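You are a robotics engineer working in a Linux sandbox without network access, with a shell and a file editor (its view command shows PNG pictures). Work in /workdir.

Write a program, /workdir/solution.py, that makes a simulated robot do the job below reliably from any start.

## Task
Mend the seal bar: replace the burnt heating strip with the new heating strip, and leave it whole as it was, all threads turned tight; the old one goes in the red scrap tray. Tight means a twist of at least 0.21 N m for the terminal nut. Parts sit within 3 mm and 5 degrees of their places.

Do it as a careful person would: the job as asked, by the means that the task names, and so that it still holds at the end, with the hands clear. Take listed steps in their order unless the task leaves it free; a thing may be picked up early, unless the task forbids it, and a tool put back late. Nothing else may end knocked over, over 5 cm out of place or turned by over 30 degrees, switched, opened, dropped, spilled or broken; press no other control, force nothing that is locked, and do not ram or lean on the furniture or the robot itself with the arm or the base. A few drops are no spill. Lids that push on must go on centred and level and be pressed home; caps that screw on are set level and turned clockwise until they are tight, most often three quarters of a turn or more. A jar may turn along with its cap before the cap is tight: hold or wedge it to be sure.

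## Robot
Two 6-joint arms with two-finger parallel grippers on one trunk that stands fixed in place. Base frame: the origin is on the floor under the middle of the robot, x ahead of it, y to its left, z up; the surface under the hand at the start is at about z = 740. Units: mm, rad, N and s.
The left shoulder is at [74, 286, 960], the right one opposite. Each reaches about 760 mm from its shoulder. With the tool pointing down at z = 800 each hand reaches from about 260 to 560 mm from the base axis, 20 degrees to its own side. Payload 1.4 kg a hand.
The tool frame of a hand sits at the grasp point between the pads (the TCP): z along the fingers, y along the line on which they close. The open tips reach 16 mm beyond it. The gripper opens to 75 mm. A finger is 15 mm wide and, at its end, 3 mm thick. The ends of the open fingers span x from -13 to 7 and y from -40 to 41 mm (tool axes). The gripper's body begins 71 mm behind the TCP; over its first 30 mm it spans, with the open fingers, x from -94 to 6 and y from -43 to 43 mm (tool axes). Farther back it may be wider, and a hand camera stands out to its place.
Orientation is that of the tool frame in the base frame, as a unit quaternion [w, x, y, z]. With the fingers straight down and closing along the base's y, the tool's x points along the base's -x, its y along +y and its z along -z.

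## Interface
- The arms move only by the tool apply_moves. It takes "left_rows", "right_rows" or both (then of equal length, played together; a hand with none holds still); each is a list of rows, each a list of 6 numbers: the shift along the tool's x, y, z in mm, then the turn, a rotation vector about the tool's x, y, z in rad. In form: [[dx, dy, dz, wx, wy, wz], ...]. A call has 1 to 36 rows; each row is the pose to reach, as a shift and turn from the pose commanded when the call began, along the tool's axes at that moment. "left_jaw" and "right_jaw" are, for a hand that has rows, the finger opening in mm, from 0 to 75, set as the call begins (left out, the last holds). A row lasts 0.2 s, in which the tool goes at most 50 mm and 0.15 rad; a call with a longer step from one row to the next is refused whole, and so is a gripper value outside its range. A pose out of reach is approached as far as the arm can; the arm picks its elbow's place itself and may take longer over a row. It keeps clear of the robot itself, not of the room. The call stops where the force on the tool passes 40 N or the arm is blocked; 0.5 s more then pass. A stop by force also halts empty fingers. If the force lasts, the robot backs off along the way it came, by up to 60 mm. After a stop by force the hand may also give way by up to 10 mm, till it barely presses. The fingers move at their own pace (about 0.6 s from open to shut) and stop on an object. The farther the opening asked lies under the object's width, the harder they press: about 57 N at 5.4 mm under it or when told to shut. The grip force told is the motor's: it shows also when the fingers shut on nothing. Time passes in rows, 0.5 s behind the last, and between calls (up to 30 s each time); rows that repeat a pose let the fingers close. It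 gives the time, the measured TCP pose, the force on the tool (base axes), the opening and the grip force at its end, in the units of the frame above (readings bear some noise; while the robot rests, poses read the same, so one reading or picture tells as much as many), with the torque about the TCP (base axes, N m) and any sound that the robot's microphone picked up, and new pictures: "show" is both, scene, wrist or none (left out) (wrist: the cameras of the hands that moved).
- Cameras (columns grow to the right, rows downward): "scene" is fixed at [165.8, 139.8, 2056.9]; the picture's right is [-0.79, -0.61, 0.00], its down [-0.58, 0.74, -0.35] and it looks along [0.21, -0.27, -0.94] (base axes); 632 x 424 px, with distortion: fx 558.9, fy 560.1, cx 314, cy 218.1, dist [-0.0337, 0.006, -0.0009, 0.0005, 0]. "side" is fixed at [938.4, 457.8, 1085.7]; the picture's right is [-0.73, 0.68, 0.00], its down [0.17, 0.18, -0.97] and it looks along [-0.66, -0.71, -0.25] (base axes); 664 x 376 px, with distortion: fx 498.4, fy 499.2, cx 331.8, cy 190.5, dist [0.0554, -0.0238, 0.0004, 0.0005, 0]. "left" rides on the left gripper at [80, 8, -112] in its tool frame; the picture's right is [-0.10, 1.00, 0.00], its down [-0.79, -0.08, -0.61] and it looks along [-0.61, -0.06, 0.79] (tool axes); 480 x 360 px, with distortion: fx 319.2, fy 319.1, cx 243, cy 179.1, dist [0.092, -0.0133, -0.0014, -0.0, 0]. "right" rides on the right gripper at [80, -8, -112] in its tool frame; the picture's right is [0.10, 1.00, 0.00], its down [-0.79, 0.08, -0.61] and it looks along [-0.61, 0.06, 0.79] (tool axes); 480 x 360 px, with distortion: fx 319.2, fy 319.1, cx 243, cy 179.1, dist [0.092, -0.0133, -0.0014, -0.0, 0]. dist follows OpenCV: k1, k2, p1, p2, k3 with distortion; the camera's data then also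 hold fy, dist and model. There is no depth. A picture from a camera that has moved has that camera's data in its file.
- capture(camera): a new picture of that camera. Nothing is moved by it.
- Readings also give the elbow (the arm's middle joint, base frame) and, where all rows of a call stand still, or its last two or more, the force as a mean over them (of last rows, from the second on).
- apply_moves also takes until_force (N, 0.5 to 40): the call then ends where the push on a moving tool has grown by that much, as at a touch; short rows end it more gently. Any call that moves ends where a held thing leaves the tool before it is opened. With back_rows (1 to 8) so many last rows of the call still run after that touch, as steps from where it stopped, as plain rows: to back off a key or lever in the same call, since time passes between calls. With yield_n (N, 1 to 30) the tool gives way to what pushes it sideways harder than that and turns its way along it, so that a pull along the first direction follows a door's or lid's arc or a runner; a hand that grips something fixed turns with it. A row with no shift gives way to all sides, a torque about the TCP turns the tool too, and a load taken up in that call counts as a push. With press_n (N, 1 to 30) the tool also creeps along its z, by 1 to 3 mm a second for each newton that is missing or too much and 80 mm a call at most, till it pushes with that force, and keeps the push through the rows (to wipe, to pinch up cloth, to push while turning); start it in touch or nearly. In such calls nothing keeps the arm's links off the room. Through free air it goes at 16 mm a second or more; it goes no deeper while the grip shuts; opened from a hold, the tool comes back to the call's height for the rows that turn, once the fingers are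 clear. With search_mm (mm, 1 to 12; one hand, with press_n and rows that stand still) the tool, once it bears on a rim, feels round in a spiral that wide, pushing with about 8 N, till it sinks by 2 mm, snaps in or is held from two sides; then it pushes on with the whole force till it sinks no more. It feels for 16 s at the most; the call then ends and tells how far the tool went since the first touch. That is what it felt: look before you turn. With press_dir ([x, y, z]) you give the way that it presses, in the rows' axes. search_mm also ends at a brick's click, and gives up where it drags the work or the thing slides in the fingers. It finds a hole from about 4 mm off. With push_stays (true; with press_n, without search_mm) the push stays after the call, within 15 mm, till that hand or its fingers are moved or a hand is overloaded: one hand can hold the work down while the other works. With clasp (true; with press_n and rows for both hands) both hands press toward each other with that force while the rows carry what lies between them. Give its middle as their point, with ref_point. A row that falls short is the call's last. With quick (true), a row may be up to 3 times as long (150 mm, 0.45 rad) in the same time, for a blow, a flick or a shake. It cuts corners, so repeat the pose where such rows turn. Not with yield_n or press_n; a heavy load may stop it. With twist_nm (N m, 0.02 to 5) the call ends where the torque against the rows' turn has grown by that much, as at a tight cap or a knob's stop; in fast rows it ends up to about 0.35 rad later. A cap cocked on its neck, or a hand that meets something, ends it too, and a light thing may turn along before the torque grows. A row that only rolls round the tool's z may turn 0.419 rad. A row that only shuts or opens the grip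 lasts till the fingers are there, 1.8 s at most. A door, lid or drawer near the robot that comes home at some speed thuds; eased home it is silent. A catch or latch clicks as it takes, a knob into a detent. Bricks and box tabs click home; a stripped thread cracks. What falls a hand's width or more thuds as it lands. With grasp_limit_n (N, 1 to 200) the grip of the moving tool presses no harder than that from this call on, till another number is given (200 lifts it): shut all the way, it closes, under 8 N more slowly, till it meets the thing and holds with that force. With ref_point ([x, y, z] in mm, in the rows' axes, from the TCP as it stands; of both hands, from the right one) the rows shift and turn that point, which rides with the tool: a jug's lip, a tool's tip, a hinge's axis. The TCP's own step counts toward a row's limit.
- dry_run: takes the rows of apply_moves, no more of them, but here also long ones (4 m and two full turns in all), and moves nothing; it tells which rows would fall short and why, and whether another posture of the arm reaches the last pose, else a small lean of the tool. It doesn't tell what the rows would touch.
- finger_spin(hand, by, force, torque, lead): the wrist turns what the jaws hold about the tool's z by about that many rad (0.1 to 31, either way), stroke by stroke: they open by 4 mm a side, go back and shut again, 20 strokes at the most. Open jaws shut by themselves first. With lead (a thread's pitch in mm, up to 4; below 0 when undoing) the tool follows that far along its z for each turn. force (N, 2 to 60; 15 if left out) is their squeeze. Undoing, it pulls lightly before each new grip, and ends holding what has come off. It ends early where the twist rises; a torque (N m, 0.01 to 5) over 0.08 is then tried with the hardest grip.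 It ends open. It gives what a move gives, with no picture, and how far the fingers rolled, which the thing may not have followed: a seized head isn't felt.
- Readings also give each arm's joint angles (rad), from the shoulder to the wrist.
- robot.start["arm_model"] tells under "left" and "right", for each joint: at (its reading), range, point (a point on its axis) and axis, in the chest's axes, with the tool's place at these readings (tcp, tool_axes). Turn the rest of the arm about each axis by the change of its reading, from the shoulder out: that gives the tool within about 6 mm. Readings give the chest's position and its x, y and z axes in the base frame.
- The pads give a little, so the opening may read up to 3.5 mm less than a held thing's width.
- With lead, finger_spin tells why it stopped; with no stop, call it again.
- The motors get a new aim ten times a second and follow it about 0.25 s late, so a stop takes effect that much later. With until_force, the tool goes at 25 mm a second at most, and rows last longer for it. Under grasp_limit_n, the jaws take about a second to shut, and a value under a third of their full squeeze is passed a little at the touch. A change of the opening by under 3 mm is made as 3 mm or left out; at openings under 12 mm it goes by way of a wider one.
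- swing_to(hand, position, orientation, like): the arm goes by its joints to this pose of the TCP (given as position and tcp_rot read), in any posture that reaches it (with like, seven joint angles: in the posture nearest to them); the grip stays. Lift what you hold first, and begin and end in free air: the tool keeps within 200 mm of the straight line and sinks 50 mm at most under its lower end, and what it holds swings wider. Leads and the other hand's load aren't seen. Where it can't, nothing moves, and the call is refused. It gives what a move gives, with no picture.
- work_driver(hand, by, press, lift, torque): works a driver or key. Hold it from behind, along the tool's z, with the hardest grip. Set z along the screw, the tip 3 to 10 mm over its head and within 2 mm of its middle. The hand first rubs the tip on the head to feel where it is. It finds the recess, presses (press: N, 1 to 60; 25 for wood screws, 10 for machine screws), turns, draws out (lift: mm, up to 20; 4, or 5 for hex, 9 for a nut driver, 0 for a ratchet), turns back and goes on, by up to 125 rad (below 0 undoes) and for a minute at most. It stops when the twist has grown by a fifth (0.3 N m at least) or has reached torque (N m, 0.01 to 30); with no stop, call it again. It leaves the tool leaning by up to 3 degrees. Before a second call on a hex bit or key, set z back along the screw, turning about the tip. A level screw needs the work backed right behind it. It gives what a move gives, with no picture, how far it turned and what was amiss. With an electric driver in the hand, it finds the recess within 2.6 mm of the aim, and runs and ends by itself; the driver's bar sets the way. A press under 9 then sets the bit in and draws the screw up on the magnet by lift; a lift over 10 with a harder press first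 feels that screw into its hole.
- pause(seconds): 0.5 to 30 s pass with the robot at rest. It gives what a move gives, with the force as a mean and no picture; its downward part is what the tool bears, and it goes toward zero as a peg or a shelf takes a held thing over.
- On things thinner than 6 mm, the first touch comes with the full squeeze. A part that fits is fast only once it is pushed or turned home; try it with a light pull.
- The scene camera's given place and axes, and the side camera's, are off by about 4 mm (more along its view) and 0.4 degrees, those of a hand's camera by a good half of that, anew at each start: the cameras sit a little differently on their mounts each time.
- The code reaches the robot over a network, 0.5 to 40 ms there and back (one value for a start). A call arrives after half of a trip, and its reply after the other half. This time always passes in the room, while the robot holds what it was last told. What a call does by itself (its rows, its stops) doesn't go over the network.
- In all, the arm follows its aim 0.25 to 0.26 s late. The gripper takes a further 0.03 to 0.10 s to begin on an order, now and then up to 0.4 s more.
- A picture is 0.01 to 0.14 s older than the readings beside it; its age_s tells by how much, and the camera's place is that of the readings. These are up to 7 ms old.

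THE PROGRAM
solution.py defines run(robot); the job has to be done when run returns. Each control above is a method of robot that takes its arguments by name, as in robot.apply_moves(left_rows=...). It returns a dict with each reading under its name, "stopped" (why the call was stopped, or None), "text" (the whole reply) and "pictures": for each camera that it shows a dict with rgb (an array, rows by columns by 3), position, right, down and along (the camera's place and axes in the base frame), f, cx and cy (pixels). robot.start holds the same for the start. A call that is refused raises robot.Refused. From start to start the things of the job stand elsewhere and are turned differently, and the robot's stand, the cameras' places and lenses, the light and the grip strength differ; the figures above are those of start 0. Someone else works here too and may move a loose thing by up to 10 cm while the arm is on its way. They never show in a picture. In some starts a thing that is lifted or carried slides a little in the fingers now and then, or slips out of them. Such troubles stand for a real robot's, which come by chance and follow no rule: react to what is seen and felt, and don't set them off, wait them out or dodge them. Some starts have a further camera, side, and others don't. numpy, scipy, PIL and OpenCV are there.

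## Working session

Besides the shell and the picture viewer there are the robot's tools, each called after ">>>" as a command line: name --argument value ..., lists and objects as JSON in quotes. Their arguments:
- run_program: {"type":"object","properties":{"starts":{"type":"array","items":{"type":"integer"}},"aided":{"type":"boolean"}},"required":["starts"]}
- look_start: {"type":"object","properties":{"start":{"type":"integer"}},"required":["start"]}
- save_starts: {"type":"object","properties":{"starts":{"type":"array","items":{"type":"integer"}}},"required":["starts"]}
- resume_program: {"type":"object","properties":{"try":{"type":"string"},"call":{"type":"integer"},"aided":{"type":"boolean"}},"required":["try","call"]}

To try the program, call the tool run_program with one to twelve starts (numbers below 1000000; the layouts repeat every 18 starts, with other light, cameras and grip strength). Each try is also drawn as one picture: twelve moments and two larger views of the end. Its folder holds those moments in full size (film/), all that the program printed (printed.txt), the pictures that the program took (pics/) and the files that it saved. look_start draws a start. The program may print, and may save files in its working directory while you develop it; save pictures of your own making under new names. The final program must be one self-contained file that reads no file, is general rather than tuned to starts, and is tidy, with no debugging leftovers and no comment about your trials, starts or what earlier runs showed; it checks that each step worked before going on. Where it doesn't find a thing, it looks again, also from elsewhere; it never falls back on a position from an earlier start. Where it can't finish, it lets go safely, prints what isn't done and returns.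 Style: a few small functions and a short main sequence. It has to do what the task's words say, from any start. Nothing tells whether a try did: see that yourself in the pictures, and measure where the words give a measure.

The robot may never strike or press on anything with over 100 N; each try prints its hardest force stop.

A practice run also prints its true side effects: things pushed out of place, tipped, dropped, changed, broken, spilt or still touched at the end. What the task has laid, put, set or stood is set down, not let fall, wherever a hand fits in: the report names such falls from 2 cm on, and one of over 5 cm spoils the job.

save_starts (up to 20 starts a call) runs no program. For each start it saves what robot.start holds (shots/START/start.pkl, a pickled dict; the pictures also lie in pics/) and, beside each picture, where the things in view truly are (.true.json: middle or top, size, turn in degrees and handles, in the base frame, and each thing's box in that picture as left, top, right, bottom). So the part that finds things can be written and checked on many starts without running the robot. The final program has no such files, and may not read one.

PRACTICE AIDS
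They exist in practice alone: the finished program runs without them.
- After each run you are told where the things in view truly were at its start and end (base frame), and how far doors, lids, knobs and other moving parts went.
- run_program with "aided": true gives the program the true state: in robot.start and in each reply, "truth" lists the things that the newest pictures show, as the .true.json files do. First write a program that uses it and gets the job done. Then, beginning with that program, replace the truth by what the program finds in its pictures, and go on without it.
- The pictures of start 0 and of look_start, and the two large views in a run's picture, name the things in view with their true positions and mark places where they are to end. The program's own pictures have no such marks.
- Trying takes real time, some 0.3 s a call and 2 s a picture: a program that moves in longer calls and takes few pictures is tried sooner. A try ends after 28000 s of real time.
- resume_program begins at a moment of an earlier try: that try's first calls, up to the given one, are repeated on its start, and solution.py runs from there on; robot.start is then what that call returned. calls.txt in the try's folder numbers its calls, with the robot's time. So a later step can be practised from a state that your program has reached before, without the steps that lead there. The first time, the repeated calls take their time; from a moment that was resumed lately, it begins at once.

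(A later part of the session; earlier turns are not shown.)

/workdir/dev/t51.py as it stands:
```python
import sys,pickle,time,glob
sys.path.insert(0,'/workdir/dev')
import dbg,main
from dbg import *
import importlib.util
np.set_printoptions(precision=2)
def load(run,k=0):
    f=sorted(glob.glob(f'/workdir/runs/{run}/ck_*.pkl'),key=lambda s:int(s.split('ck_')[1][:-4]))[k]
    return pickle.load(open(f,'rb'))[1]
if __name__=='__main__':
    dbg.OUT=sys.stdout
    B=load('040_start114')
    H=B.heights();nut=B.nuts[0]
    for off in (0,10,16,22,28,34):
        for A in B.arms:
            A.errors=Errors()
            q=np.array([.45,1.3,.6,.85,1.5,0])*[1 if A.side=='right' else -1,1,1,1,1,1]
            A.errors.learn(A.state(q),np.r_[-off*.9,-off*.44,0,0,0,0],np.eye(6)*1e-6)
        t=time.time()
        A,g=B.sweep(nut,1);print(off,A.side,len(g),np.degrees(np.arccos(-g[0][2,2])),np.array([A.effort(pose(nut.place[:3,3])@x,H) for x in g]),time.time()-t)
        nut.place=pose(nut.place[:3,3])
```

```bash
cd /workdir && head -130 runs/067_start3109/dbg.txt | cut -c1-210
```

```text
STEP 0 find the parts n=0 t=0
  search jig 0.80 [ 438.9 -132.7  740. ] 44.7 | 0.61 [475.2 -96.8 740. ] 44.7 | 0.61 [ 405.9 -165.3  740. ] 44.7 | 0.54 [499.4 -72.8 740. ] 44.7
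  search scrap tray 0.89 [ 315.9 -106.   740. ] 48.9 | 0.77 [ 294.6 -130.5  740. ] 48.9 | 0.77 [336.6 -82.4 740. ] 48.8 | 0.73 [ 273.7 -154.5  740. ] 49.0
  search new strip 0.77 [ 493.6 -191.5  754. ] 42.4 | 0.36 [ 600.2 -166.2  754. ] -71.0 | 0.34 [ 581.3 -457.2  754. ] 63.2 | 0.33 [ 640.6 -474.8  754. ] 85.8
  search strip rest 0.84 [ 510.5 -209.9  740. ] 42.4 | 0.54 [ 561.8 -324.8  740. ] 54.4 | 0.53 [ 586.4 -290.6  740. ] 54.4 | 0.35 [ 565.7 -251.1  740. ] -5.1
  truth [('new heati', [494.0, -194.0, 756.0], -137.0, 0), ('non-stick', [439.0, -135.0, 775.0], -135.0, 0), ('end clamp', [546.0, -29.0, 787.0], -135.0, 0), ('end clamp', [333.0, -242.0, 787.0], 45.0, 0), ('te
STEP 1 take off a nut n=9 t=0
  fingers 0.88 (1.4 0.1 -4.9|-0.0 -0.0 -0.0)
  look 12  | jig 0.78/0.74 arm(0.2 -2.5 -2.8|-1.7 0.8 -0.3) | seal bar 0.65 -0.8 0.1 0.0 -0.1°
  look 14  | jig 0.71/0.73/0.68 arm(-4.7 -0.5 -8.9|-0.5 1.1 -0.1) | seal bar 0.65 0.0 1.4 0.0 0.2° | terminal  0.84 -0.1 -0.1 -1.6 0.0°
  look 16  | jig 0.62/0.64/0.54 arm(2.5 -0.8 3.7|0.1 -0.6 -0.2) | terminal  0.82 -0.2 -0.3 -1.0 0.0°
  look 18  | jig 0.67/0.71/0.67 arm(0.7 1.6 2.5|0.2 -0.4 -0.0) | seal bar 0.67 -0.3 0.7 0.0 0.1° | terminal  0.75 0.7 0.2 -1.0 -0.0°
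  look 20  | jig 0.72/0.75/0.80 arm(0.8 -0.9 0.7|0.1 -0.0 -0.1) | seal bar 0.76 0.3 0.3 0.0 0.1° | terminal  0.72 -0.2 0.1 -1.3 0.0°
    move 21 r (-1.2 -0.3 -2.7|-0.3 0.6 0.2) F [-2.1 -2.4  0.9] M 0.03 jaw 45.0
  face right lean 38 17
    move 22 r (-4.4 -2.9 -7.8|-0.7 1.2 0.1) F [-9.6 -2.1 -1.6] M -0.06 jaw 26.0
    move 23 r (-0.7 0.8 -2.0|-0.1 0.2 0.1) F [-7.  -6.2  0.3] M 0.07 jaw 40.1
    move 24 r (-3.8 -2.9 -6.1|-0.7 1.1 0.0) F [-10.1  -3.4  -1.6] M -0.06 jaw 26.2
    move 25 r (-0.3 0.5 -1.6|0.1 0.1 0.1) F [-7.4 -6.2  0.5] M 0.00 jaw 40.3
    move 26 r (-3.6 -3.2 -6.1|-0.8 1.0 -0.1) F [-6.5 -2.3 -1. ] M -0.02 jaw 26.2
    move 27 r (-0.1 1.2 -1.7|0.1 -0.1 0.2) F [ 0.  -1.3  0.4] M 0.04 jaw 40.3
    move 28 r (-3.5 -3.6 -6.8|-0.9 1.1 -0.2) F [-9.7 -3.3 -0.7] M -0.04 jaw 26.4
    move 29 r (-0.6 0.8 -1.6|0.1 0.0 0.2) F [-1.3 -1.9  0.4] M 0.08 jaw 40.5
    move 30 r (-3.5 -4.0 -6.3|-0.9 0.7 -0.4) F [-11.3  -3.4   0.4] M -0.02 jaw 26.4
    move 31 r (-0.7 -0.1 -2.0|-0.1 0.2 0.3) F [-7.4 -7.2  0.8] M 0.05 jaw 40.5
    move 32 r (-4.1 -3.3 -5.8|-0.8 1.0 0.1) F [-10.2  -3.1   0.4] M -0.04 jaw 26.4
    move 33 r (-1.3 0.1 -2.0|0.0 0.2 0.3) F [-7.2 -5.4 -0.2] M 0.09 jaw 40.5
    move 34 r (-4.1 -3.3 -6.0|-0.7 1.0 -0.1) F [-6.  -0.3 -2.4] M -0.04 jaw 26.4
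    move 35 r (-0.1 0.2 -1.9|-0.1 0.1 0.2) F [-0.9 -2.1  0.6] M 0.05 jaw 39.5
    move 36 r (-3.8 -3.0 -6.3|-0.6 0.8 -0.1) F [-6.  -2.4 -1.7] M -0.02 jaw 26.6
    move 37 r (0.1 0.9 -1.6|0.1 0.4 -0.1) F [-6.8 -5.6 -0.4] M 0.04 jaw 39.5
    move 38 r (-3.7 -2.5 -6.0|-0.6 1.1 0.2) F [-10.2  -4.   -1.5] M -0.03 jaw 26.8
    move 39 r (-0.1 0.6 -1.7|-0.1 0.1 0.3) F [-6.9 -6.1 -0.6] M 0.05 jaw 39.7
    move 40 r (-3.8 -3.0 -5.4|-0.6 0.8 0.3) F [-1.3  0.1 -1.7] M -0.08 jaw 26.8
    move 41 r (-0.1 0.4 -1.4|-0.0 0.3 0.0) F [-6.9 -6.5  0.2] M 0.05 jaw 39.7
    move 42 r (-4.2 -2.7 -5.7|-0.5 0.9 0.1) F [-9.2 -2.4 -0.5] M -0.07 jaw 27.0
    move 43 r (-0.3 0.8 -2.0|0.2 0.2 0.1) F [-6.  -4.6 -0.3] M 0.07 jaw 39.9
    move 44 r (-3.7 -2.8 -6.0|-0.7 1.1 0.1) F [-11.3  -3.3  -1.4] M -0.06 jaw 27.0
    move 45 r (0.2 0.6 -1.5|-0.0 0.3 0.0) F [-6.8 -6.6  0.1] M 0.05 jaw 39.9
    move 46 r (-3.9 -2.6 -6.5|-0.5 0.9 0.0) F [-11.   -2.9  -2. ] M -0.07 jaw 26.8
    move 47 r (0.1 0.5 -1.2|-0.0 0.3 0.2) F [-6.8 -5.8  0.4] M 0.06 jaw 39.7
    move 48 r (-3.8 -2.2 -5.9|-0.4 0.9 0.1) F [-10.7  -1.8  -1.4] M -0.12 jaw 26.6
    move 49 r (-0.2 0.3 -2.0|0.0 0.2 0.4) F [-5.1 -4.7 -0.1] M 0.07 jaw 39.5
    move 50 r (-3.8 -2.8 -5.1|-0.6 0.9 0.1) F [-11.9  -2.7   0.4] M -0.06 jaw 26.4
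    move 51 r (0.3 0.5 -1.5|0.0 0.1 0.1) F [-7.3 -6.7 -0.3] M 0.02 jaw 40.5
    move 52 r (-3.9 -2.3 -4.0|-0.4 1.0 -0.0) F [-7.6 -2.  -0.7] M -0.06 jaw 26.2
    move 53 r (-0.2 -0.4 -1.6|-0.1 0.0 0.1) F [-7.9 -7.4  0.4] M 0.08 jaw 40.3
    move 54 r (-3.6 -2.6 -3.7|-0.5 0.9 0.2) F [3.6 0.6 1. ] M 0.03 jaw 26.0
    move 55 r (-0.1 -0.2 -1.6|-0.1 0.1 0.3) F [-5.4 -6.3 -1.1] M 0.02 jaw 40.1
    move 56 r (-3.9 -1.8 -4.0|-0.3 1.3 -0.2) F [0.3 1.9 0.5] M -0.01 jaw 26.2
    move 57 r (-0.3 0.3 -1.5|0.0 0.2 -0.1) F [-5.7 -5.3  1. ] M 0.06 jaw 40.3
    move 58 r (-4.2 -2.6 -4.5|-0.5 1.1 -0.2) F [-9.2 -1.7 -0.3] M -0.08 jaw 26.4
    move 59 r (1.2 0.9 -2.1|0.1 -0.0 -0.1) F [5.3 4.4 0.1] M -0.03 jaw 40.5
    move 60 r (-1.5 -2.5 -4.4|-0.5 0.3 -0.0) F [-7.7 -1.9 -1.8] M -0.06 jaw 26.4
  MISHAP 62 the terminal nut is not seen at its place pin<look<nut_height
  look 62  | jig 0.70/0.68/0.70 arm(4.3 -0.3 5.8|0.1 -0.4 -0.1) | seal bar 0.76 -0.2 0.0 0.0 0.1° | terminal  0.01
    move 63 r  F [-1.2 -0.4 -0.8] M -0.04 jaw 55.5
  changes 65 terminal nut 0.46 [552. -10.] 12
  changes 68 terminal nut 0.45 [552. -10.] 12
  changes 71 terminal nut 0.45 [552. -10.] 12
  plan 0.6s cost 1.2 right lean 30 grip [-5.6  0.  16.2] to [ 360. -370.  740.] 0
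  MISHAP 74 the terminal nut is not seen at its place pin<look<approach
  look 74  | jig 0.75/0.77/0.88 arm(0.2 0.3 1.5|0.0 -0.2 -0.0) | seal bar 0.63 -0.1 0.0 0.0 -0.1° | terminal  0.09
    move 75 r  F [-3.7 -0.8 -0.8] M 0.02 jaw 55.5
  changes 77 terminal nut 0.47 [552. -10.] 12
  changes 80 terminal nut 0.47 [552. -10.] 12
  changes 83 terminal nut 0.47 [552. -10.] 12
  plan 0.6s cost 1.4 right lean 38 grip [-6.8  0.  15.8] to [ 360. -370.  740.] -23
  fingers 0.93 (-0.0 -0.0 -0.1|-0.0 0.0 0.0)
  look 86  | jig 0.66/0.66/0.47 arm(-2.8 -3.8 -3.7|-1.3 1.1 -0.4) | seal bar 0.43
  MISHAP 88 the terminal nut is not seen at its place pin<look<approach
  look 88  | jig 0.73/0.74/0.80 arm(0.9 -0.2 -2.4|-0.6 -0.3 -0.5) | seal bar 0.75 0.2 0.0 0.0 -0.1° | terminal  0.01
    move 89 r  F [-0.4  0.2  0.2] M 0.01 jaw 55.5
  changes 91 terminal nut 0.46 [552. -10.] 12
  changes 94 terminal nut 0.46 [552. -10.] 12
  changes 97 terminal nut 0.46 [552. -10.] 12
  plan 1.7s cost 1.3 right lean 30 grip [-5.6  0.  16.2] to [ 360. -370.  740.] 0
  MISHAP 100 the terminal nut is not seen at its place pin<look<approach
  look 100  | jig 0.77/0.85 arm(0.3 0.4 1.2|-0.0 0.1 -0.1) | seal bar 0.62 -0.0 -0.1 0.0 -0.0° | terminal  0.08
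    move 101 r  F [-2.7 -1.9 -0.3] M 0.00 jaw 55.5
  changes 103 terminal nut 0.47 [552. -10.] 12
  changes 106 terminal nut 0.47 [552. -10.] 12
  changes 109 terminal nut 0.47 [552. -10.] 12
  plan 2.1s cost 2.0 right lean 38 grip [-6.8  0.  15.8] to [ 360. -370.  740.] -23
  MISHAP 112 the terminal nut is not seen at its place pin<look<approach
  look 112  | jig 0.76/0.79 arm(0.0 0.3 0.2|-0.0 -0.0 -0.0) | seal bar 0.71 0.0 -0.1 0.0 -0.1° | terminal  0.09
    move 113 r  F [-3.  -1.3  0.2] M 0.02 jaw 55.5
  changes 115 terminal nut 0.47 [552. -10.] 12
  changes 118 terminal nut 0.47 [552. -10.] 12
  changes 121 terminal nut 0.47 [552. -10.] 12
  plan 1.7s cost 2.0 left lean 38 grip [-6.8  0.  15.8] to [510.  50. 740.] 23
  fingers 0.90 (0.6 -0.1 -2.2|-0.0 -0.0 0.0)
  look 124  | jig 0.78/0.72 arm(-4.1 -0.5 3.0|0.6 -2.3 -1.3) | seal bar 0.78 0.0 -0.5 0.0 0.0°
  MISHAP 126 the terminal nut is not seen at its place pin<look<approach
  look 126  | jig 0.69/0.69/0.73 arm(2.0 0.5 0.4|-0.4 -0.3 -0.3) | seal bar 0.68 0.4 -0.4 0.0 -0.1° | terminal  0.09
    move 127 l  F [-1.9  1.2 -0.4] M -0.02 jaw 54.9
  changes 129 terminal nut 0.47 [552. -10.] 12
  changes 132 terminal nut 0.46 [552. -10.] 12
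  changes 135 terminal nut 0.47 [552. -10.] 12
  plan 1.3s cost 2.4 right lean 30 grip [-5.6  0.  16.2] to [ 360. -370.  740.] -23
  MISHAP 138 the terminal nut is not seen at its place pin<look<approach
  look 138  | jig 0.72/0.72/0.87 arm(-0.5 0.4 0.0|-0.0 0.1 0.1) | seal bar 0.64 -0.0 -0.1 0.0 -0.1° | terminal  0.09
    move 139 r  F [ 0.2 -0.3  0.6] M 0.02 jaw 55.5
  changes 141 terminal nut 0.47 [552. -10.] 12
  changes 144 terminal nut 0.47 [552. -10.] 12
  changes 147 terminal nut 0.47 [552. -10.] 12
  plan 1.9s cost 2.0 left lean 38 grip [-6.8  0.  15.8] to [510.  50. 740.] 23
  MISHAP 150 the terminal nut is not seen at its place pin<look<approach
  look 150  | jig 0.71/0.72/0.71 arm(-0.7 -1.8 -0.8|-0.1 0.1 -0.3) | seal bar 0.53 0.2 0.0 0.0 -0.0° | terminal  0.08
  MISHAP 150 giving up after 8 attempts persist
Traceback (most recent call last):
  File "/workdir/dev/dbg.py", line 171, in go
    B.persist(step,*parts)
    ~~~~~~~~~^^^^^^^^^^^^^
  File "/workdir/dev/main.py", line 1537, in persist
    raise Mishap(f"giving up after {ATTEMPTS} attempts")
main.Mishap: giving up after 8 attempts
```

```bash
cd /workdir/dev && grep -n "    def \|^def \|^class " main.py
```

```text
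42:class Mishap(Exception):
48:def pose(p=(0, 0, 0), turn=(0, 0, 0)):
55:def flat(x=0.0, y=0.0, z=0.0, yaw=0.0):
60:def pinch(p, heading=0.0, lean=0.0):
65:def gap(A, B):
70:def nudge(T, v):
74:def heading_of(T):
78:def up(T, height):
82:def carry(T, points):
86:def unit(v):
90:def dot(a, b):
94:def levered(v):
99:def cell_of(p):
104:def depth_in(area):
109:def leeway(*sigma):
114:def loose(mm, degrees):
126:def tone(colour):
130:class Solid:
133:    def __init__(self, corners, colour, spacing=3.0):
147:def box(x, y, z, colour, spacing=3.0):
151:def disc(x, radius, z, colour):
156:def finger(side):
189:def lengthwise(xs, z):
194:class Part:
201:    def __init__(self, name, solids, place=None, turns=2, falls=(), span=(), grips=(), spare=(), core=(0, 0, 0),
213:    def at(self, place):
218:    def moved(self, motion):
221:    def corners(self):
224:    def width(self, grip):
227:    def resting(self, place, level):
231:    def upright(self):
236:    def fallen(self):
242:class View:
245:    def __init__(self, pic, place=None):
250:    def pixels(self, xy):
259:    def shows(self, xy):
263:    def sample(self, image, xy):
266:    def slope(self, blur):
275:    def rays(self, z, cells=MAP):
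280:    def from_above(self, z):
287:    def bare(self):
292:    def drawn(self, parts, rays):
299:def cast(camera, parts, xy):
321:class Outline:
324:    def __init__(self, view, movers, others):
350:    def match(self, xy, blur, pick=slice(None)):
356:    def motion(self, frame):
363:    def measure(self, reach):
374:    def guess(self, frame, root, tries):
390:def fit(view, movers, others, frame, doubt, tries=600):
413:def wary_fit(view, movers, others, frame, narrow, wide, margin):
420:def likely_places(view, movers, odds, backdrop=None):
445:def search(view, movers, others, odds):
455:class Errors:
464:    def __init__(self):
468:    def kinship(self, a, b):
475:    def mean(self, state):
478:    def doubt(self, state):
482:    def learn(self, state, error, noise):
489:class Arm:
496:    def __init__(self, robot, side, waiting):
509:    def chain(self, q):
519:    def solve(self, goal, q, rounds=30):
533:    def bearing(self, p):
536:    def strain(self, T, heights):
553:    def effort(self, T, heights):
558:    def read(self, reply):
560:        def get(name):
569:    def halt(self, reply):
573:    def state(self, q):
580:    def where(self):
583:    def misread(self, T, q):
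587:    def place_load(self):
591:    def pinches(self):
595:    def holds(self):
598:    def unload(self, place):
604:    def holding(self, place, z=0.0, spot=(0, 0), rise=0.0, sway=0.0):
611:    def hand(self):
615:    def polar(self, T):
622:    def poses(self, rows):
630:    def route(self, start, goal, spine=((0, 0, 0),)):
647:    def track(self, goals, pace):
662:    def led(self, path):
672:    def split(self, a, b):
678:    def send(self, aims, **options):
698:    def move(self, *goals, pace=35.0, jaw=None, twist=None):
710:    def goto(self, *goals, **options):
717:    def travel(self, goal, **options):
722:    def rise(self, pace=20.0):
728:    def folded(self, bearing):
731:    def tuck(self, aside=0.0):
738:    def picture(self):
749:    def doubt(self):
752:    def learn(self, seen, info, doubt):
759:    def orient(self, firm, slack, others):
772:    def sight(self, movers, others, doubt, tries=600, least=SEEN):
785:    def sight_load(self, others):
787:        def tried(slide):
810:class Bench:
813:    def __init__(self, robot):
835:    def but(self, *parts):
838:    def whim(self):
842:    def heights(self, *ignored):
852:    def cramped(self, arm):
858:    def tops(self, points, ignored):
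863:    def hover(self, part, place):
870:    def spots(self, part):
878:    def overviews(self):
886:    def find(self, movers, near=None, views=()):
899:    def survey(self):
910:    def chart(self, bare):
917:    def look(self, arm, *targets):
942:    def doubt(self, part, mm=4):
953:    def likeliest(self, arm, part, doubt, guesses):
955:        def tried(T):
965:    def pin(self, arm, part, doubt, least):
973:    def vantages(self, arms, part, points, away):
983:    def peer(self, part, points):
993:    def hanging(self, part):
999:    def examine(self, part):
1017:    def use(self, arm, p):
1032:    def crowding(self, part, T):
1040:    def plan(self, part, support, places):
1043:        def awkward(T, cramped):    # a long part had better not be swung round
1047:        def ranked(cramped):
1069:    def cost(self, part, support, places):
1074:    def approach(self, arm, part, grip, margin=16):
1091:    def take(self, arm, part, grip):
1104:    def let_go(self, arm, part):
1113:    def put(self, arm, support, place):
1115:        def over(height, slid=1.0):
1132:    def offset(self, part, seat):
1136:    def poised(self, arm, seat, height, spot=(0, 0), far=None, sway=0.0):
1142:    def tap(self, arm, seat, rim, last, spot):
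1147:    def sink(self, arm, seat, rim, last, middle):
1157:    def descend(self, arm, seat, floor):
1181:    def thread(self, arm, seat):
1199:    def centre(self, arm, seat):
1211:    def check_far_end(self, part):
1218:    def transfer(self, part, support, places):
1236:    def deliver(self, part, support, place):
1249:    def park(self, part):
1258:    def scrapped(self):
1261:    def scrap(self):
1269:    def refit(self, part):
1274:    def sweep(self, nut, way):
1292:    def face(self, nut, way):
1304:    def deepened(self, nut, grips):
1308:    def stroke(self, arm, nut, grips, twist=None):
1318:    def swing_back(self, arm, nut, grips):
1324:    def nut_height(self, arm, nut, *others):
1330:    def unscrew(self, nut, turns):
1342:    def take_off(self, nut):
1348:    def askew(self, clamp):
1351:    def straighten(self, clamp):
1359:    def creep(self, arm, nut, end):
1372:    def tighten(self, nut, clamp):
1395:    def withdraw(self, but=None):
1400:    def note_drop(self, arm):
1407:    def free_hands(self):
1426:    def track_down(self, part):
1428:        def backdrop(z):
1444:    def retrieve(self, part):
1458:    def tumbles(self, arm, part):
1478:    def tumble(self, part):
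1487:    def rub(self, arm, part, grip, way):
1499:    def drag_clear(self, part, arm, grip, turn):
1501:        def cost(shift):
1515:    def roll(self, cover):
1525:    def persist(self, step, *parts):
1540:def steps_of(bench):
1552:def run(robot):
```

View /workdir/runs/067_start3109/film.png

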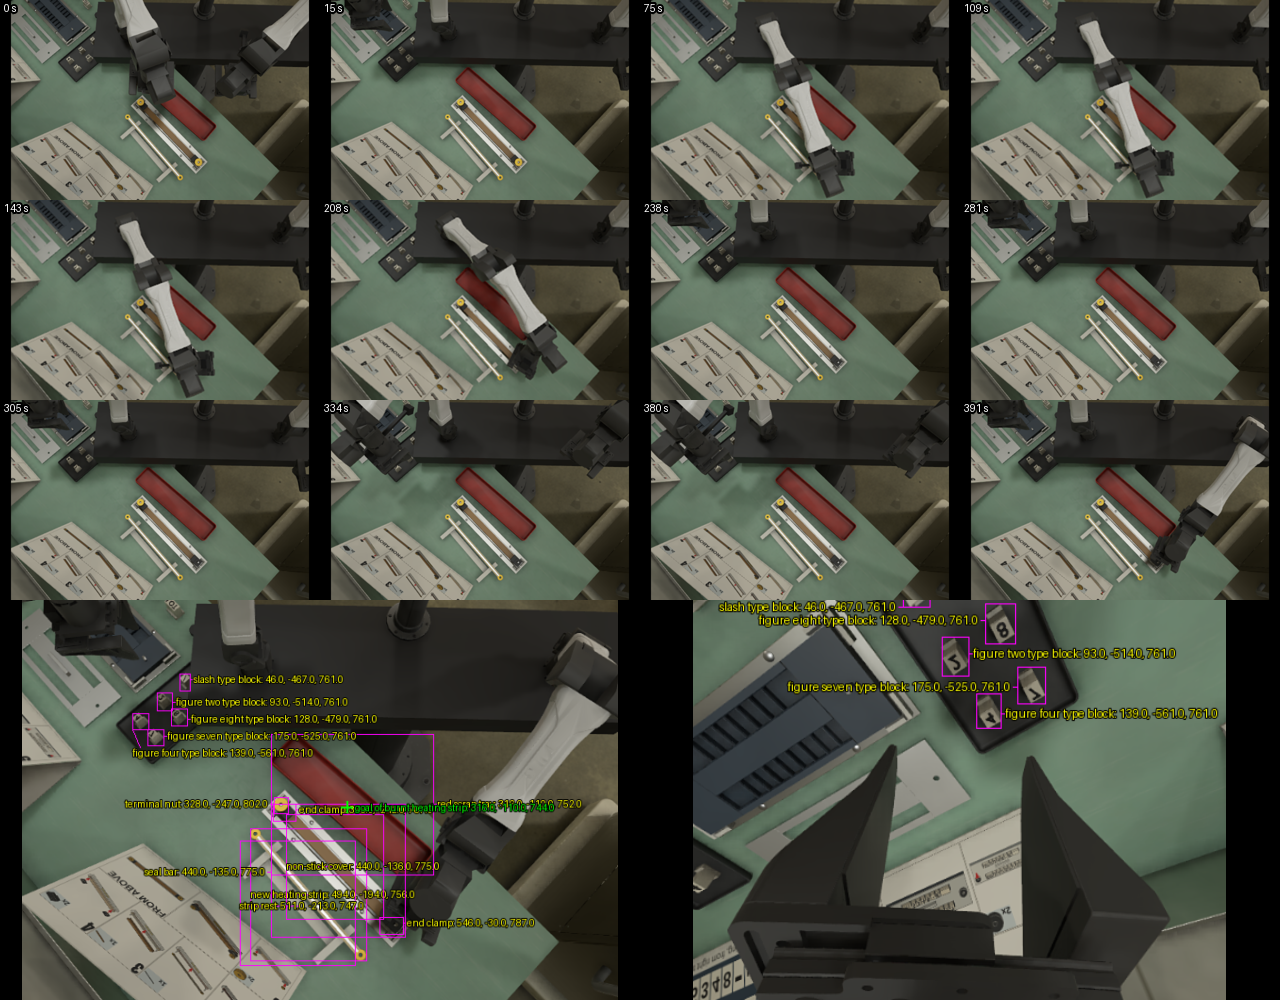

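```bash
cd /workdir/dev && sed -n 1,41p main.py && sed -n 1274,1460p main.py
```

```text
"""Replaces the burnt heating strip of a seal bar.

Every part is known as a small solid model. The scene camera finds the parts roughly. The hand cameras then lay the
models' outlines on their pictures, which tells where a part is, how it sits in the fingers and how far the arm's own
readings are off. Poses are 4 x 4 matrices; lengths are in mm and angles in rad.
"""
from contextlib import suppress
from copy import copy
from itertools import chain, product

import cv2
import numpy as np
from numpy.linalg import inv, norm
from scipy.linalg import block_diag
from scipy.ndimage import distance_transform_edt, label
from scipy.spatial import ConvexHull
from scipy.spatial.transform import Rotation

TABLE = 740.0       # height of the bench
STUD = 158.0        # the two studs stand this far from the middle of the bar
STUD_TOP = 65.0     # heights over the bench: the top of a stud,
SHANK = 54.0        # the shoulder under its thread
CARRY = 90.0        # and the level at which things are carried
CELL = 3.0          # grain of the map of the bench
MAP = np.mgrid[60:820:CELL, -640:500:CELL].transpose(1, 2, 0)
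LEANS = np.radians([0, 12, 22, 30, 38, 45])    # of the hand at work,
TILTS = np.radians(np.linspace(-30, 48, 6))    # and when it turns a fallen part over
NUT_TURNS = 6.0     # turns between a tight nut and a free one, at 1 mm a turn
BESIDE = 5.5        # a part that sinks farther than this from a stud has missed it
ALOOF = 0.75        # a part between the fingers looks so much farther off than it is
FAINT = 0.2         # share of its outline by which a part counts as glimpsed,
SEEN = 0.33         # as seen
CLEAR = 0.47        # and as seen clearly
TIGHT = 0.38        # twist (N m) to be read at a tight nut, with the friction of the wrist,
AMPLE = 0.46        # and the one at which to stop at once
ATTEMPTS = 8
BEAM = (185, 455, 880)    # the beam that bears the arms, with some room round it, ends at this x, y and z
DOWN = np.diag([-1.0, 1, -1, 1])    # the tool, pointing down
TAPS = [0.85 * k ** 0.5 * np.array([np.cos(2.4 * k), np.sin(2.4 * k)]) for k in range(28)]    # where to feel for a stud


    def sweep(self, nut, way):
        """The arm that can turn the nut farthest, and the grips of one stroke. That runs anticlockwise for the way 1
        and clockwise for -1."""
        heights, options = self.heights(), []
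        for arm, lean in product(self.arms, LEANS):
            point = (0, 0, 8.5 + 3 * lean)    # high enough for the fingers to miss the clamp
            grips = [pinch(point, arm.bearing(nut.place[:3, 3]) + way * h, lean) for h in np.linspace(-1.2, 1.2, 19)]
            efforts = np.array([arm.effort(nut.place @ grip, heights) for grip in grips])
            runs = label(efforts < max(2, self.attempt))[0]
            for run in range(1, runs.max() + 1):
                steps = np.flatnonzero(runs == run)
                worth = len(steps) / 7 - efforts[steps].mean() - lean ** 2 - self.whim()
                options.append((worth, arm, grips[steps[0]:steps[-1] + 1]))
        _, arm, grips = max(options, key=lambda o: o[0], default=(0, None, []))
        if len(grips) < 4:
            raise Mishap("neither arm can turn the nut")
        return arm, grips

    def face(self, nut, way):
        """Brings a hand round the nut to turn it. The choice is made again once that arm knows its errors."""
        nut.place = pose(nut.place[:3, 3])
        for _ in range(2):
            arm, grips = self.sweep(nut, way)
            self.use(arm, nut.place[:3, 3])
        for grip in grips[-1], grips[len(grips) // 2]:
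            arm.travel(up(nut.place @ grip, 38), jaw=nut.span[1] + 16)
            self.look(arm, nut)
        self.approach(arm, nut, self.deepened(nut, grips)[0])
        return arm, grips

    def deepened(self, nut, grips):
        """The higher the nut stands over its clamp, the deeper the fingers may take it."""
        return [up(grip, -0.7 * (nut.place[2, 3] - TABLE - nut.seat[2, 3])) for grip in grips]

    def stroke(self, arm, nut, grips, twist=None):
        """Shuts the fingers on the nut and turns it through the grips. Near the end of the thread it is pressed down."""
        before, push = arm.where(), 2.0 if nut.undone > NUT_TURNS - 1.5 else 0.2
        arm.move(*[up(nut.place @ grip, -push) for grip in self.deepened(nut, grips[1:])], jaw=0, twist=twist)
        if not arm.pinches():
            raise Mishap("the fingers missed the nut")
        turns = gap(arm.where(), before)[5] / (2 * np.pi)
        nut.undone, nut.place = nut.undone + turns, up(nut.place, turns)
        nut.place[2, 3] = np.clip(nut.place[2, 3], TABLE + nut.seat[2, 3], TABLE + nut.seat[2, 3] + NUT_TURNS)

    def swing_back(self, arm, nut, grips):
        """Opens the fingers and takes them back to the first grip, high enough to miss the clamp."""
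        lifts = np.minimum(5, np.minimum(2.5 * np.arange(len(grips)), 1.5 * np.arange(len(grips))[::-1]))
        goals = [up(nut.place @ grip, lift) for grip, lift in zip(self.deepened(nut, grips[::-1]), lifts)]
        arm.move(*goals, jaw=arm.width + 12)

    def nut_height(self, arm, nut, *others):
        """Lets go of the nut and sees how far it stands over its seat. The other parts are looked at, too."""
        arm.move(up(arm.where(), 22), pace=10, jaw=arm.width + 16)
        self.look(arm, nut, *others)
        return nut.place[2, 3] - TABLE - nut.seat[2, 3]

    def unscrew(self, nut, turns):
        """Goes on till the nut is undone by so many turns in all."""
        arm, grips = self.face(nut, 1)
        self.stroke(arm, nut, grips)
        while nut.undone < turns:
            self.swing_back(arm, nut, grips)
            self.stroke(arm, nut, grips)
        height = self.nut_height(arm, nut)
        if height < turns - 2.5:
            nut.undone = height
            raise Mishap("the nut has not come up")

    def take_off(self, nut):
        """Unscrews a nut and lays it aside. One that has gone missing in its last turn is off already."""
        if nut.undone < NUT_TURNS + (-1 if nut.lost else 0.1):
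            self.unscrew(nut, NUT_TURNS + 0.5)
        self.park(nut)

    def askew(self, clamp):
        return abs(gap(clamp.place, self.bar.place @ clamp.seat)[5]) > np.radians(3)

    def straighten(self, clamp):
        """Takes a clamp by its lip, beside the nut, and turns it into line with the bar."""
        arm, grip = self.plan(clamp, self.bar, [clamp.seat])[1:3]
        self.approach(arm, clamp, flat(17) @ grip)
        clamp.place = self.bar.place @ clamp.seat
        arm.move(clamp.place @ flat(17) @ grip, jaw=0)
        self.let_go(arm, clamp)

    def creep(self, arm, nut, end):
        """Turns on in small steps, up to the grip `end` at most, and tells whether the nut has come tight. For a margin,
        it goes on for a few steps more unless the twist is ample."""
        T, twists, axis = arm.where(), [arm.twist], pose(nut.place[:3, 3])
        while twists[-1] < AMPLE and max(twists[:-3], default=0) < TIGHT:
            if max(twists) < TIGHT and gap(T, nut.place @ end)[5] < 0.04:
                return False
            T = axis @ flat(yaw=-0.06) @ inv(axis) @ T
            arm.move(T)
            twists.append(arm.twist)
        arm.move(arm.where())
        return True

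    def tighten(self, nut, clamp):
        if nut.lost and self.offset(nut, nut.seat)[2] > NUT_TURNS - 1:
            self.refit(nut)
        if self.askew(clamp):
            if nut.undone < 0.3:
                self.unscrew(nut, 0.3)
            self.straighten(clamp)
        arm, grips = self.face(nut, -1)
        while True:
            self.stroke(arm, nut, grips, twist=0.2)
            tight = self.creep(arm, nut, grips[-1])
            if tight or nut.undone < -3:
                break
            self.swing_back(arm, nut, grips)
        nut.undone, height = 0.0, self.nut_height(arm, nut, clamp)
        if height > 2.5 or not tight:
            nut.undone = height
            raise Mishap("the nut has not come tight")
        if self.askew(clamp):
            raise Mishap("the clamp has turned under the nut")

    # ------------------------------------------------------------ mishaps

    def withdraw(self, but=None):
        for arm in self.arms:
            if arm is not but and arm.aside != 0:
                arm.tuck()

    def note_drop(self, arm):
        """A load that drops while it is lifted off its seat is expected back there. Any other is lost."""
        part, seat = arm.load, self.bar.place @ arm.load.seat
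        part.lost = any(norm((T - seat)[:2, 3]) > 15 for T in (part.place, part.lay))
        arm.unload(part.lay)
        self.mounted += [] if part.lost else [part]

    def free_hands(self):
        """Opens the fingers. What they still hold is set down first, unless it has not come away at all."""
        for arm in self.arms:
            if arm.holds() and norm(gap(arm.load.place, arm.load.lay)[:3]) < 6:
                arm.load.undone = min(arm.load.undone, NUT_TURNS - 1)
                self.note_drop(arm)
            if arm.holds():
                support, place = arm.load.refuge
                arm.rise()
                if support.lost:
                    arm.travel(arm.holding(arm.load.lay, TABLE + CARRY - arm.load.lay[2, 3]))
                    support.lost = False
                    self.find([support], support.place)
                self.put(arm, support, place)
            elif arm.aside is None:
                if arm.load:
                    self.note_drop(arm)
                arm.move(jaw=min(arm.opening + 14, 55))

    def track_down(self, part):
        """Finds a lost part by what has changed on the bench. If it shows nowhere, its last place is tried again."""
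        def backdrop(z):
            return first.from_above(z) - first.drawn(parts, first.rays(z))[0] + first.drawn(others, first.rays(z))[0]

        (firsts, parts), last, mounted, others = self.at_first, part.place, self.mounted, self.but(part)
        self.mounted = [other for other in mounted if other is not part]
        odds = np.exp(-norm(MAP - last[:2, 3], axis=2) / 1200)
        for first, view in zip(firsts, self.overviews()):
            part.place = flat(z=TABLE)
            for place in [place for likeness, place in likely_places(view, [part], odds, backdrop) if likeness > 0.5][:2]:
                ray = carry(inv(view.place), place[:3, 3])
                depth = min(ray[2], *cast(view.place, others, ray[None, :2] / ray[2])[0])    # it may lie on something
                part.place = pose(carry(view.place, ray * depth / ray[2]), place[:3, :3])
                with suppress(Mishap):
                    return self.examine(part)
        self.mounted, part.place, part.lost, part.astray = mounted, last, False, False

    def retrieve(self, part):
        """Finds a part that has dropped, was moved or keeps giving trouble, and stands it upright. For that, the cover
        has to wait till the strip rest is free."""
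        if part.lost or self.attempt > 1 and part not in self.mounted:
            self.track_down(part)
        if part is self.cover and self.new not in self.mounted:
            return
        for _ in range(5):
            if part.fallen() and len(part.rests) > 1:
                (self.roll if part.tail else self.tumble)(part)
        part.lost = part.place[2, 2] < 0.8
        if part.lost:
            raise Mishap(f"the {part.name} lies the wrong way up")

    def tumbles(self, arm, part):
        """The ways in which an arm can move a fallen part and turn it towards upright by leaning the hand: their cost,
        the arm, the grip and the part's new pose. What is then left to do should be easy to do from the new spot."""
```

```bash
cd /workdir/dev && cat dbg.py | head -180; cat t90.py
```

```text
"dev wrapper: logging, overlays, checkpoints"
import sys,time,pickle,traceback
sys.path.insert(0,'/workdir/dev')
import main
from main import *
np.set_printoptions(suppress=True,precision=1,linewidth=220)
deg=np.radians
def overlay(view, movers, others=(), k=2, gain=0.7):
    o = Outline(view, list(movers), list(others))
    im = cv2.resize((255 * (view.rgb[..., ::-1] / 255) ** gain).astype(np.uint8), None, fx=k, fy=k, interpolation=cv2.INTER_CUBIC)
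    if len(o.P):
        off, found = o.measure(2.5)
        for p, d, f in zip(view.pixels(o.xy), off, found):
            cv2.circle(im, tuple(np.round(((p + .5) * k - .5) * 8).astype(int)), 8, (255, 0, 0) if f > .4 and abs(d) < 1 else (0, 0, 255), -1, cv2.LINE_AA, 3)
    return im
def six(v): return '(%.1f %.1f %.1f|%.1f %.1f %.1f)'%(*v[:3],*np.degrees(v[3:]))
def yaw_of(T): return np.degrees(np.arctan2(T[1,0],T[0,0]))
class Logged:
    def __init__(s, robot):
        s.robot, s.start, s.Refused, s.log, s.n = robot, robot.start, robot.Refused, [dict(call='start', r=robot.start,n=0)], 0
    def __getattr__(s, name):
        if name.startswith('__'): raise AttributeError(name)
        def f(**kw):
            r = getattr(s.robot, name)(**kw); s.n += 1
            s.log.append(dict(call=name, kw=kw, r=r, n=s.n))
            odd=[k for k in r if ' ' in k and not k.startswith(('left_','right_','chest','stops so far')) and 'joints allow' not in k]
            if r.get('stopped') or odd: say('  !!',s.n,(r.get('stopped') or '').split(';')[0],[(k,r[k]) for k in odd if not k.startswith('stopped')][:4])
            return r
        return f
    def __reduce__(s): return (type(None), ())
    def truths(s,*names):
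        r=[l['r'] for l in s.log if 'truth' in l['r'] and l['r'].get('pictures')]
        return [(t['name'][:9],t.get('centre'),t.get('yaw'),t.get('tilt')) for t in r[-1]['truth'] if 'centre' in t and any(n in t['name'] for n in names)] if r else ''
OUT=None;R=None;last={};FITS=[]
SOLIDS={'jig':'JIG','seal bar':'BAR','scrap tray':'TRAY','strip rest':'REST','new strip':'NEW_STRIP','burnt strip':'OLD_STRIP','cover':'COVER','end clamp':'CLAMP','terminal nut':'NUT','palm':'PALM','stand':'STAND'}
def slim(p): return (p.name+('' if p.name!='finger' else '+' if p.solids[0].corners[:,1].max()>1 else '-'),p.place.copy())
def fat(name,place): return Part(name,main.FINGERS[1 if name[-1]=='+' else -1] if name.startswith('finger') else getattr(main,SOLIDS[name]),place)
def records(run):
    log={l['n']:l['r'] for l in pickle.load(open(f'/workdir/runs/{run}/log.pkl','rb'))}
    for f in pickle.load(open(f'/workdir/runs/{run}/fits.pkl','rb')):
        r=log[f['n']];f=dict(f)
        if not r.get('pictures'): continue
        f['view']=View(list(r['pictures'].values())[0],f['place']);f['truth']=r.get('truth');f['camera']=list(r['pictures'])[0]
        f['movers']=[fat(*p) for p in f['movers']];f['others']=[fat(*p) for p in f['others']];yield f
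def say(*a):
    print(*a,file=OUT,flush=True)
def patch(cls,name):
    def deco(f):
        old=getattr(cls,name)
        setattr(cls,name,lambda *a,**k:f(old,*a,**k))
    return deco
@patch(main,'fit')
def _(old,view,movers,*a,**k):
    r=old(view,movers,*a,**k);last.setdefault('fits',[]).append((movers[0].name,r[1]))
    FITS.append(dict(n=R.n if R else 0,place=view.place.copy(),movers=[slim(p) for p in movers],others=[slim(p) for p in a[0]],args=a[1:],kw=k,result=r));return r
@patch(main,'search')
def _(old,view,movers,*a):
    rs=list(old(view,movers,*a));say('  search',movers[0].name,' | '.join('%.2f %s %.1f'%(w,(m@movers[0].place)[:3,3],yaw_of(m@movers[0].place)) for w,m in rs));return rs
@patch(main,'likely_places')
def _(old,view,movers,odds,backdrop=None):
    rs=list(old(view,movers,odds,backdrop))
    if backdrop: say('  changes',R.n,movers[0].name,' | '.join('%.2f %s %.0f'%(w,P[:2,3],yaw_of(P)) for w,P in rs))
    return rs
@patch(Arm,'orient')
def _(old,A,*a):
    T=A.where();n=len(last.setdefault('fits',[]));r=old(A,*a)
    if any(f[1] for f in last['fits'][n:]): last['line']+=' | jig '+'/'.join('%.2f'%f[1] for f in last['fits'][n:])+(' arm'+six(gap(A.where(),T)) if r else ' unclear')
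    return r
@patch(Arm,'sight')
def _(old,A,movers,others,doubt,*a):
    T=A.where();m=old(A,movers,others,doubt,*a);sh=last['fits'][-1][1];P=movers[0].place
    if sh: last['line']+=' | %s %.2f'%(movers[0].name[:9],sh)+('' if m is None else ' %.1f %.1f %.1f %.1f°'%(*gap(m@P,P)[:3],np.degrees(gap(m@P,P)[5]))+(' pitch %.1f'%np.degrees((m@P)[2,0]) if abs((m@P)[2,0])>1e-3 else ''))
    return m
@patch(Arm,'sight_load')
def _(old,A,others):
    F=flat(z=12);H=A.gripped;n=len(last['fits']);alone=last.get('line') is None
    if alone: last['line']=''
    try: old(A,others)
    finally:
        last['line']+=' | load '+'/'.join('%.2f'%f[1] for f in last['fits'][n:])+six(gap(inv(F)@A.hold@inv(H)@F,np.eye(4)))
        if alone: say('  held',R.n,last['line']);last['line']=None;cv2.imwrite(f'ov_{R.n:03d}.jpg',overlay(A.view,[A.load],A.hand()))
@patch(Bench,'check_far_end')
def _(old,B,part):
    try: return old(B,part)
    finally:
        fs=[f for f in FITS[-2:] if f['movers'][0][0]==part.name]
        say('  far end',' | '.join('%.2f %s'%(f['result'][1],carry(inv(part.place)@f['result'][0]@part.place,(part.tail,0,0))-(part.tail,0,0)) for f in fs))
@patch(Arm,'picture')
def _(old,A):
    m=A.mount;old(A);last['view']=v=A.view
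    if not A.errors.errors: say('  fingers %.2f'%last['fits'][-1][1],six(gap(A.mount,m)))
    return v
@patch(Bench,'look')
def _(old,B,A,*t,**k):
    last['line']=''
    try: return old(B,A,*t,**k)
    finally:
        if A.load:
            P=inv(B.bar.place)@A.load.place;e={'new strip':-158,'cover':-144}.get(A.load.name,0)
            if abs(P[1,3])<10: last['line']+=' at %s'%carry(P,(e,0,0))+(' far %s'%carry(P,(-e,0,0)) if e else '')
        say('  look',R.n,last['line']+'');last['line']=None;cv2.imwrite(f'ov_{R.n:03d}.jpg',overlay(last['view'],B.parts,A.hand()))
@patch(Arm,'move')
def _(old,A,*g,**k):
    try: return old(A,*g,**k)
    finally:
        r=R.log[-1]['r']
        if VERBOSE and k.get('pace')!=4 and (k.get('pace',35)<8 or len(g)>2 or not g or VERBOSE>1) and A.side+'_opening' in r:
            say('    move',R.n,A.side[0],six(gap(A.where(),g[-1])) if g else '','F',np.array(r[A.side+'_ft_force']),'M %.2f jaw %.1f'%(A.twist,A.opening))
@patch(Bench,'plan')
def _(old,B,part,support,places):
    t=time.time();c,A,grip,turn,k=r=old(B,part,support,places);P=support.place@places[k]
    say('  plan %.1fs cost %.1f'%(time.time()-t,c),A.side,'lean %.0f'%np.degrees(np.arccos(-grip[2,2])),'grip',grip[:3,3],'to',P[:3,3],'%.0f'%yaw_of(P));return r
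@patch(Bench,'face')
def _(old,B,nut,way):
    A,g=r=old(B,nut,way);say('  face',A.side,'lean %.0f'%np.degrees(np.arccos(-g[0][2,2])),len(g));return r
VERBOSE=1
def _mishap(self,*a):
    Exception.__init__(self,*a);say('  MISHAP',R.n,*a,'<'.join(f.name for f in traceback.extract_stack()[-2:-9:-1] if f.filename.endswith('main.py')))
Mishap.__init__=_mishap
@patch(Bench,'offset')
def _(old,B,part,seat):
    P=inv(B.bar.place@seat)@part.place;say('    at',old(B,part,seat),carry(P,(part.tail,0,0)) if part.tail else '');return old(B,part,seat)
def lie(P): return '%s yaw %.0f z-axis %s'%(P[:3,3],yaw_of(P),np.round(P[:3,2]*100).astype(int))
@patch(Bench,'likeliest')
def _(old,B,A,part,*a):
    n0=len(FITS);r=old(B,A,part,*a);best={}
    for f in FITS[n0:]:
        z=f['movers'][0][1][2,:3];k='U' if z[2]>.9 else 'D' if z[2]<-.9 else 'L' if z[1]>.9 else 'R' if z[1]<-.9 else 'E' if abs(z[0])>.9 else 'T';best[k]=max(best.get(k,0),f['result'][1])
    del FITS[n0:];last['ways']=last.get('ways','')+' {'+' '.join('%s%.0f'%(k,v*100) for k,v in best.items())+'}';return r
@patch(Bench,'pin')
def _(old,B,A,part,*a):
    ways=last.pop('ways','')
    if last.get('line') is not None: return old(B,A,part,*a)
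    last['line']=''
    try: return old(B,A,part,*a)
    finally:
        say('  pin',R.n,last['line'],lie(part.place),'astray'*int(part.astray),ways,R.truths(part.name[:3] if part.tail>150 else part.name[-4:]));last['line']=None
        cv2.imwrite(f'ov_{R.n:03d}.jpg',overlay(A.view,B.parts,A.hand()))
@patch(Bench,'take')
def _(old,B,A,part,grip):
    if part.fallen() and not part.tail:
        G=part.refuge[0].place@part.refuge[1];say('  tumble',A.side,'lean %.0f -> %.0f'%tuple(np.degrees(np.arcsin((P@grip)[2,0]*-1)) for P in (part.place,G)),'to',lie(G))
    return old(B,A,part,grip)
View.__getstate__=lambda v:{k:x for k,x in v.__dict__.items() if k not in ('rgb','slopes')}
def _set(v,d): v.__dict__.update(d,rgb=d['pic']['rgb'].astype(np.float32),slopes={})
View.__setstate__=_set
def refresh(B):
    if isinstance(B.at_first[0],View): B.at_first=[B.at_first[0]]*3,B.at_first[1]
    F=Bench(type('X',(),dict(start=pickle.load(open('/workdir/shots/0/start.pkl','rb')))))
    def allparts(b): return [b.jig,b.bar,b.tray,b.rest,b.new,b.old,b.cover,*b.clamps,*b.nuts]
    for p,f in zip(allparts(B),allparts(F)): p.__dict__.update({k:v for k,v in f.__dict__.items() if k!='place' and (k not in ('lay','refuge','lost','astray','undone') or k not in p.__dict__)})
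    for o,f in [(B,F),*zip(B.arms,F.arms)]: o.__dict__.update({k:v for k,v in f.__dict__.items() if k not in o.__dict__})
    B.arms[1].other,B.arms[0].other=B.arms
    return B
def go(robot,resume=None,until=None,extra=None,back=0,drops=(),carried=0.25):
    global OUT,R,DICE
    DICE=np.random.default_rng(int(sum(p['rgb'].sum() for p in robot.start.get('pictures',{}).values()))+len(drops))
    OUT=open('dbg.txt','w');R=robot=Logged(robot);first=0
    try:
        if resume:
            R.n=resume[1];first,B=pickle.load(open('/workdir/runs/%s/ck_%d.pkl'%resume,'rb'));B.robot=R;first-=back
            for A in B.arms:
                A.robot=R
                if 'tucked' in A.__dict__: A.aside=0 if A.__dict__.pop('tucked') else None
            refresh(B)
        else: B=Bench(R)
        steps=steps_of(B)
        for k in range(first,until or len(steps)):
            name,step,*parts=steps[k];say('STEP',k,name,'n=%d t=%.0f'%(R.n,R.log[-1]['r'].get('t',0)))
            last['drop']=k in drops and ('carry' if DICE.random()<carried else 'rise')
            B.persist(step,*parts)
            say('  truth',R.truths('heating','cover','end clamp','terminal'))
            for A in B.arms: A.view=None
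            pickle.dump((k+1,B),open(f'ck_{R.n}.pkl','wb'))
        if extra: extra(B)
        else: B.withdraw()
        say('DONE')
    except Exception as e:
        say(traceback.format_exc());print('FAILED',repr(e))
    finally:
"track of the cover and clamps along the bar: t90.py RUN from_call"
from t51 import *
d='/workdir/runs/'+sys.argv[1];log=pickle.load(open(d+'/log.pkl','rb'));prev=None
steps={int(l.split('n=')[1].split()[0]):l.split('n=')[0] for l in open(d+'/dbg.txt') if l.startswith('STEP')}
for l in log:
    if l['n'] in steps and l['n']>=int(sys.argv[2]): print(steps[l['n']])
    ts=[t for t in (l['r'].get('truth',[]) if l['r'].get('pictures') else []) if t['name'] in ('seal bar','non-stick cover','end clamp')]
    o=' | '.join('%s %s %d'%(t['name'][-5:],[int(x) for x in t['centre']],t['yaw']) for t in ts)
    if o and o!=prev and l['n']>=int(sys.argv[2]): print(l['n'],o)
    prev=o or prev
print([(t['name'],t.get('size')) for t in log[0]['r']['truth'][:7]])
```

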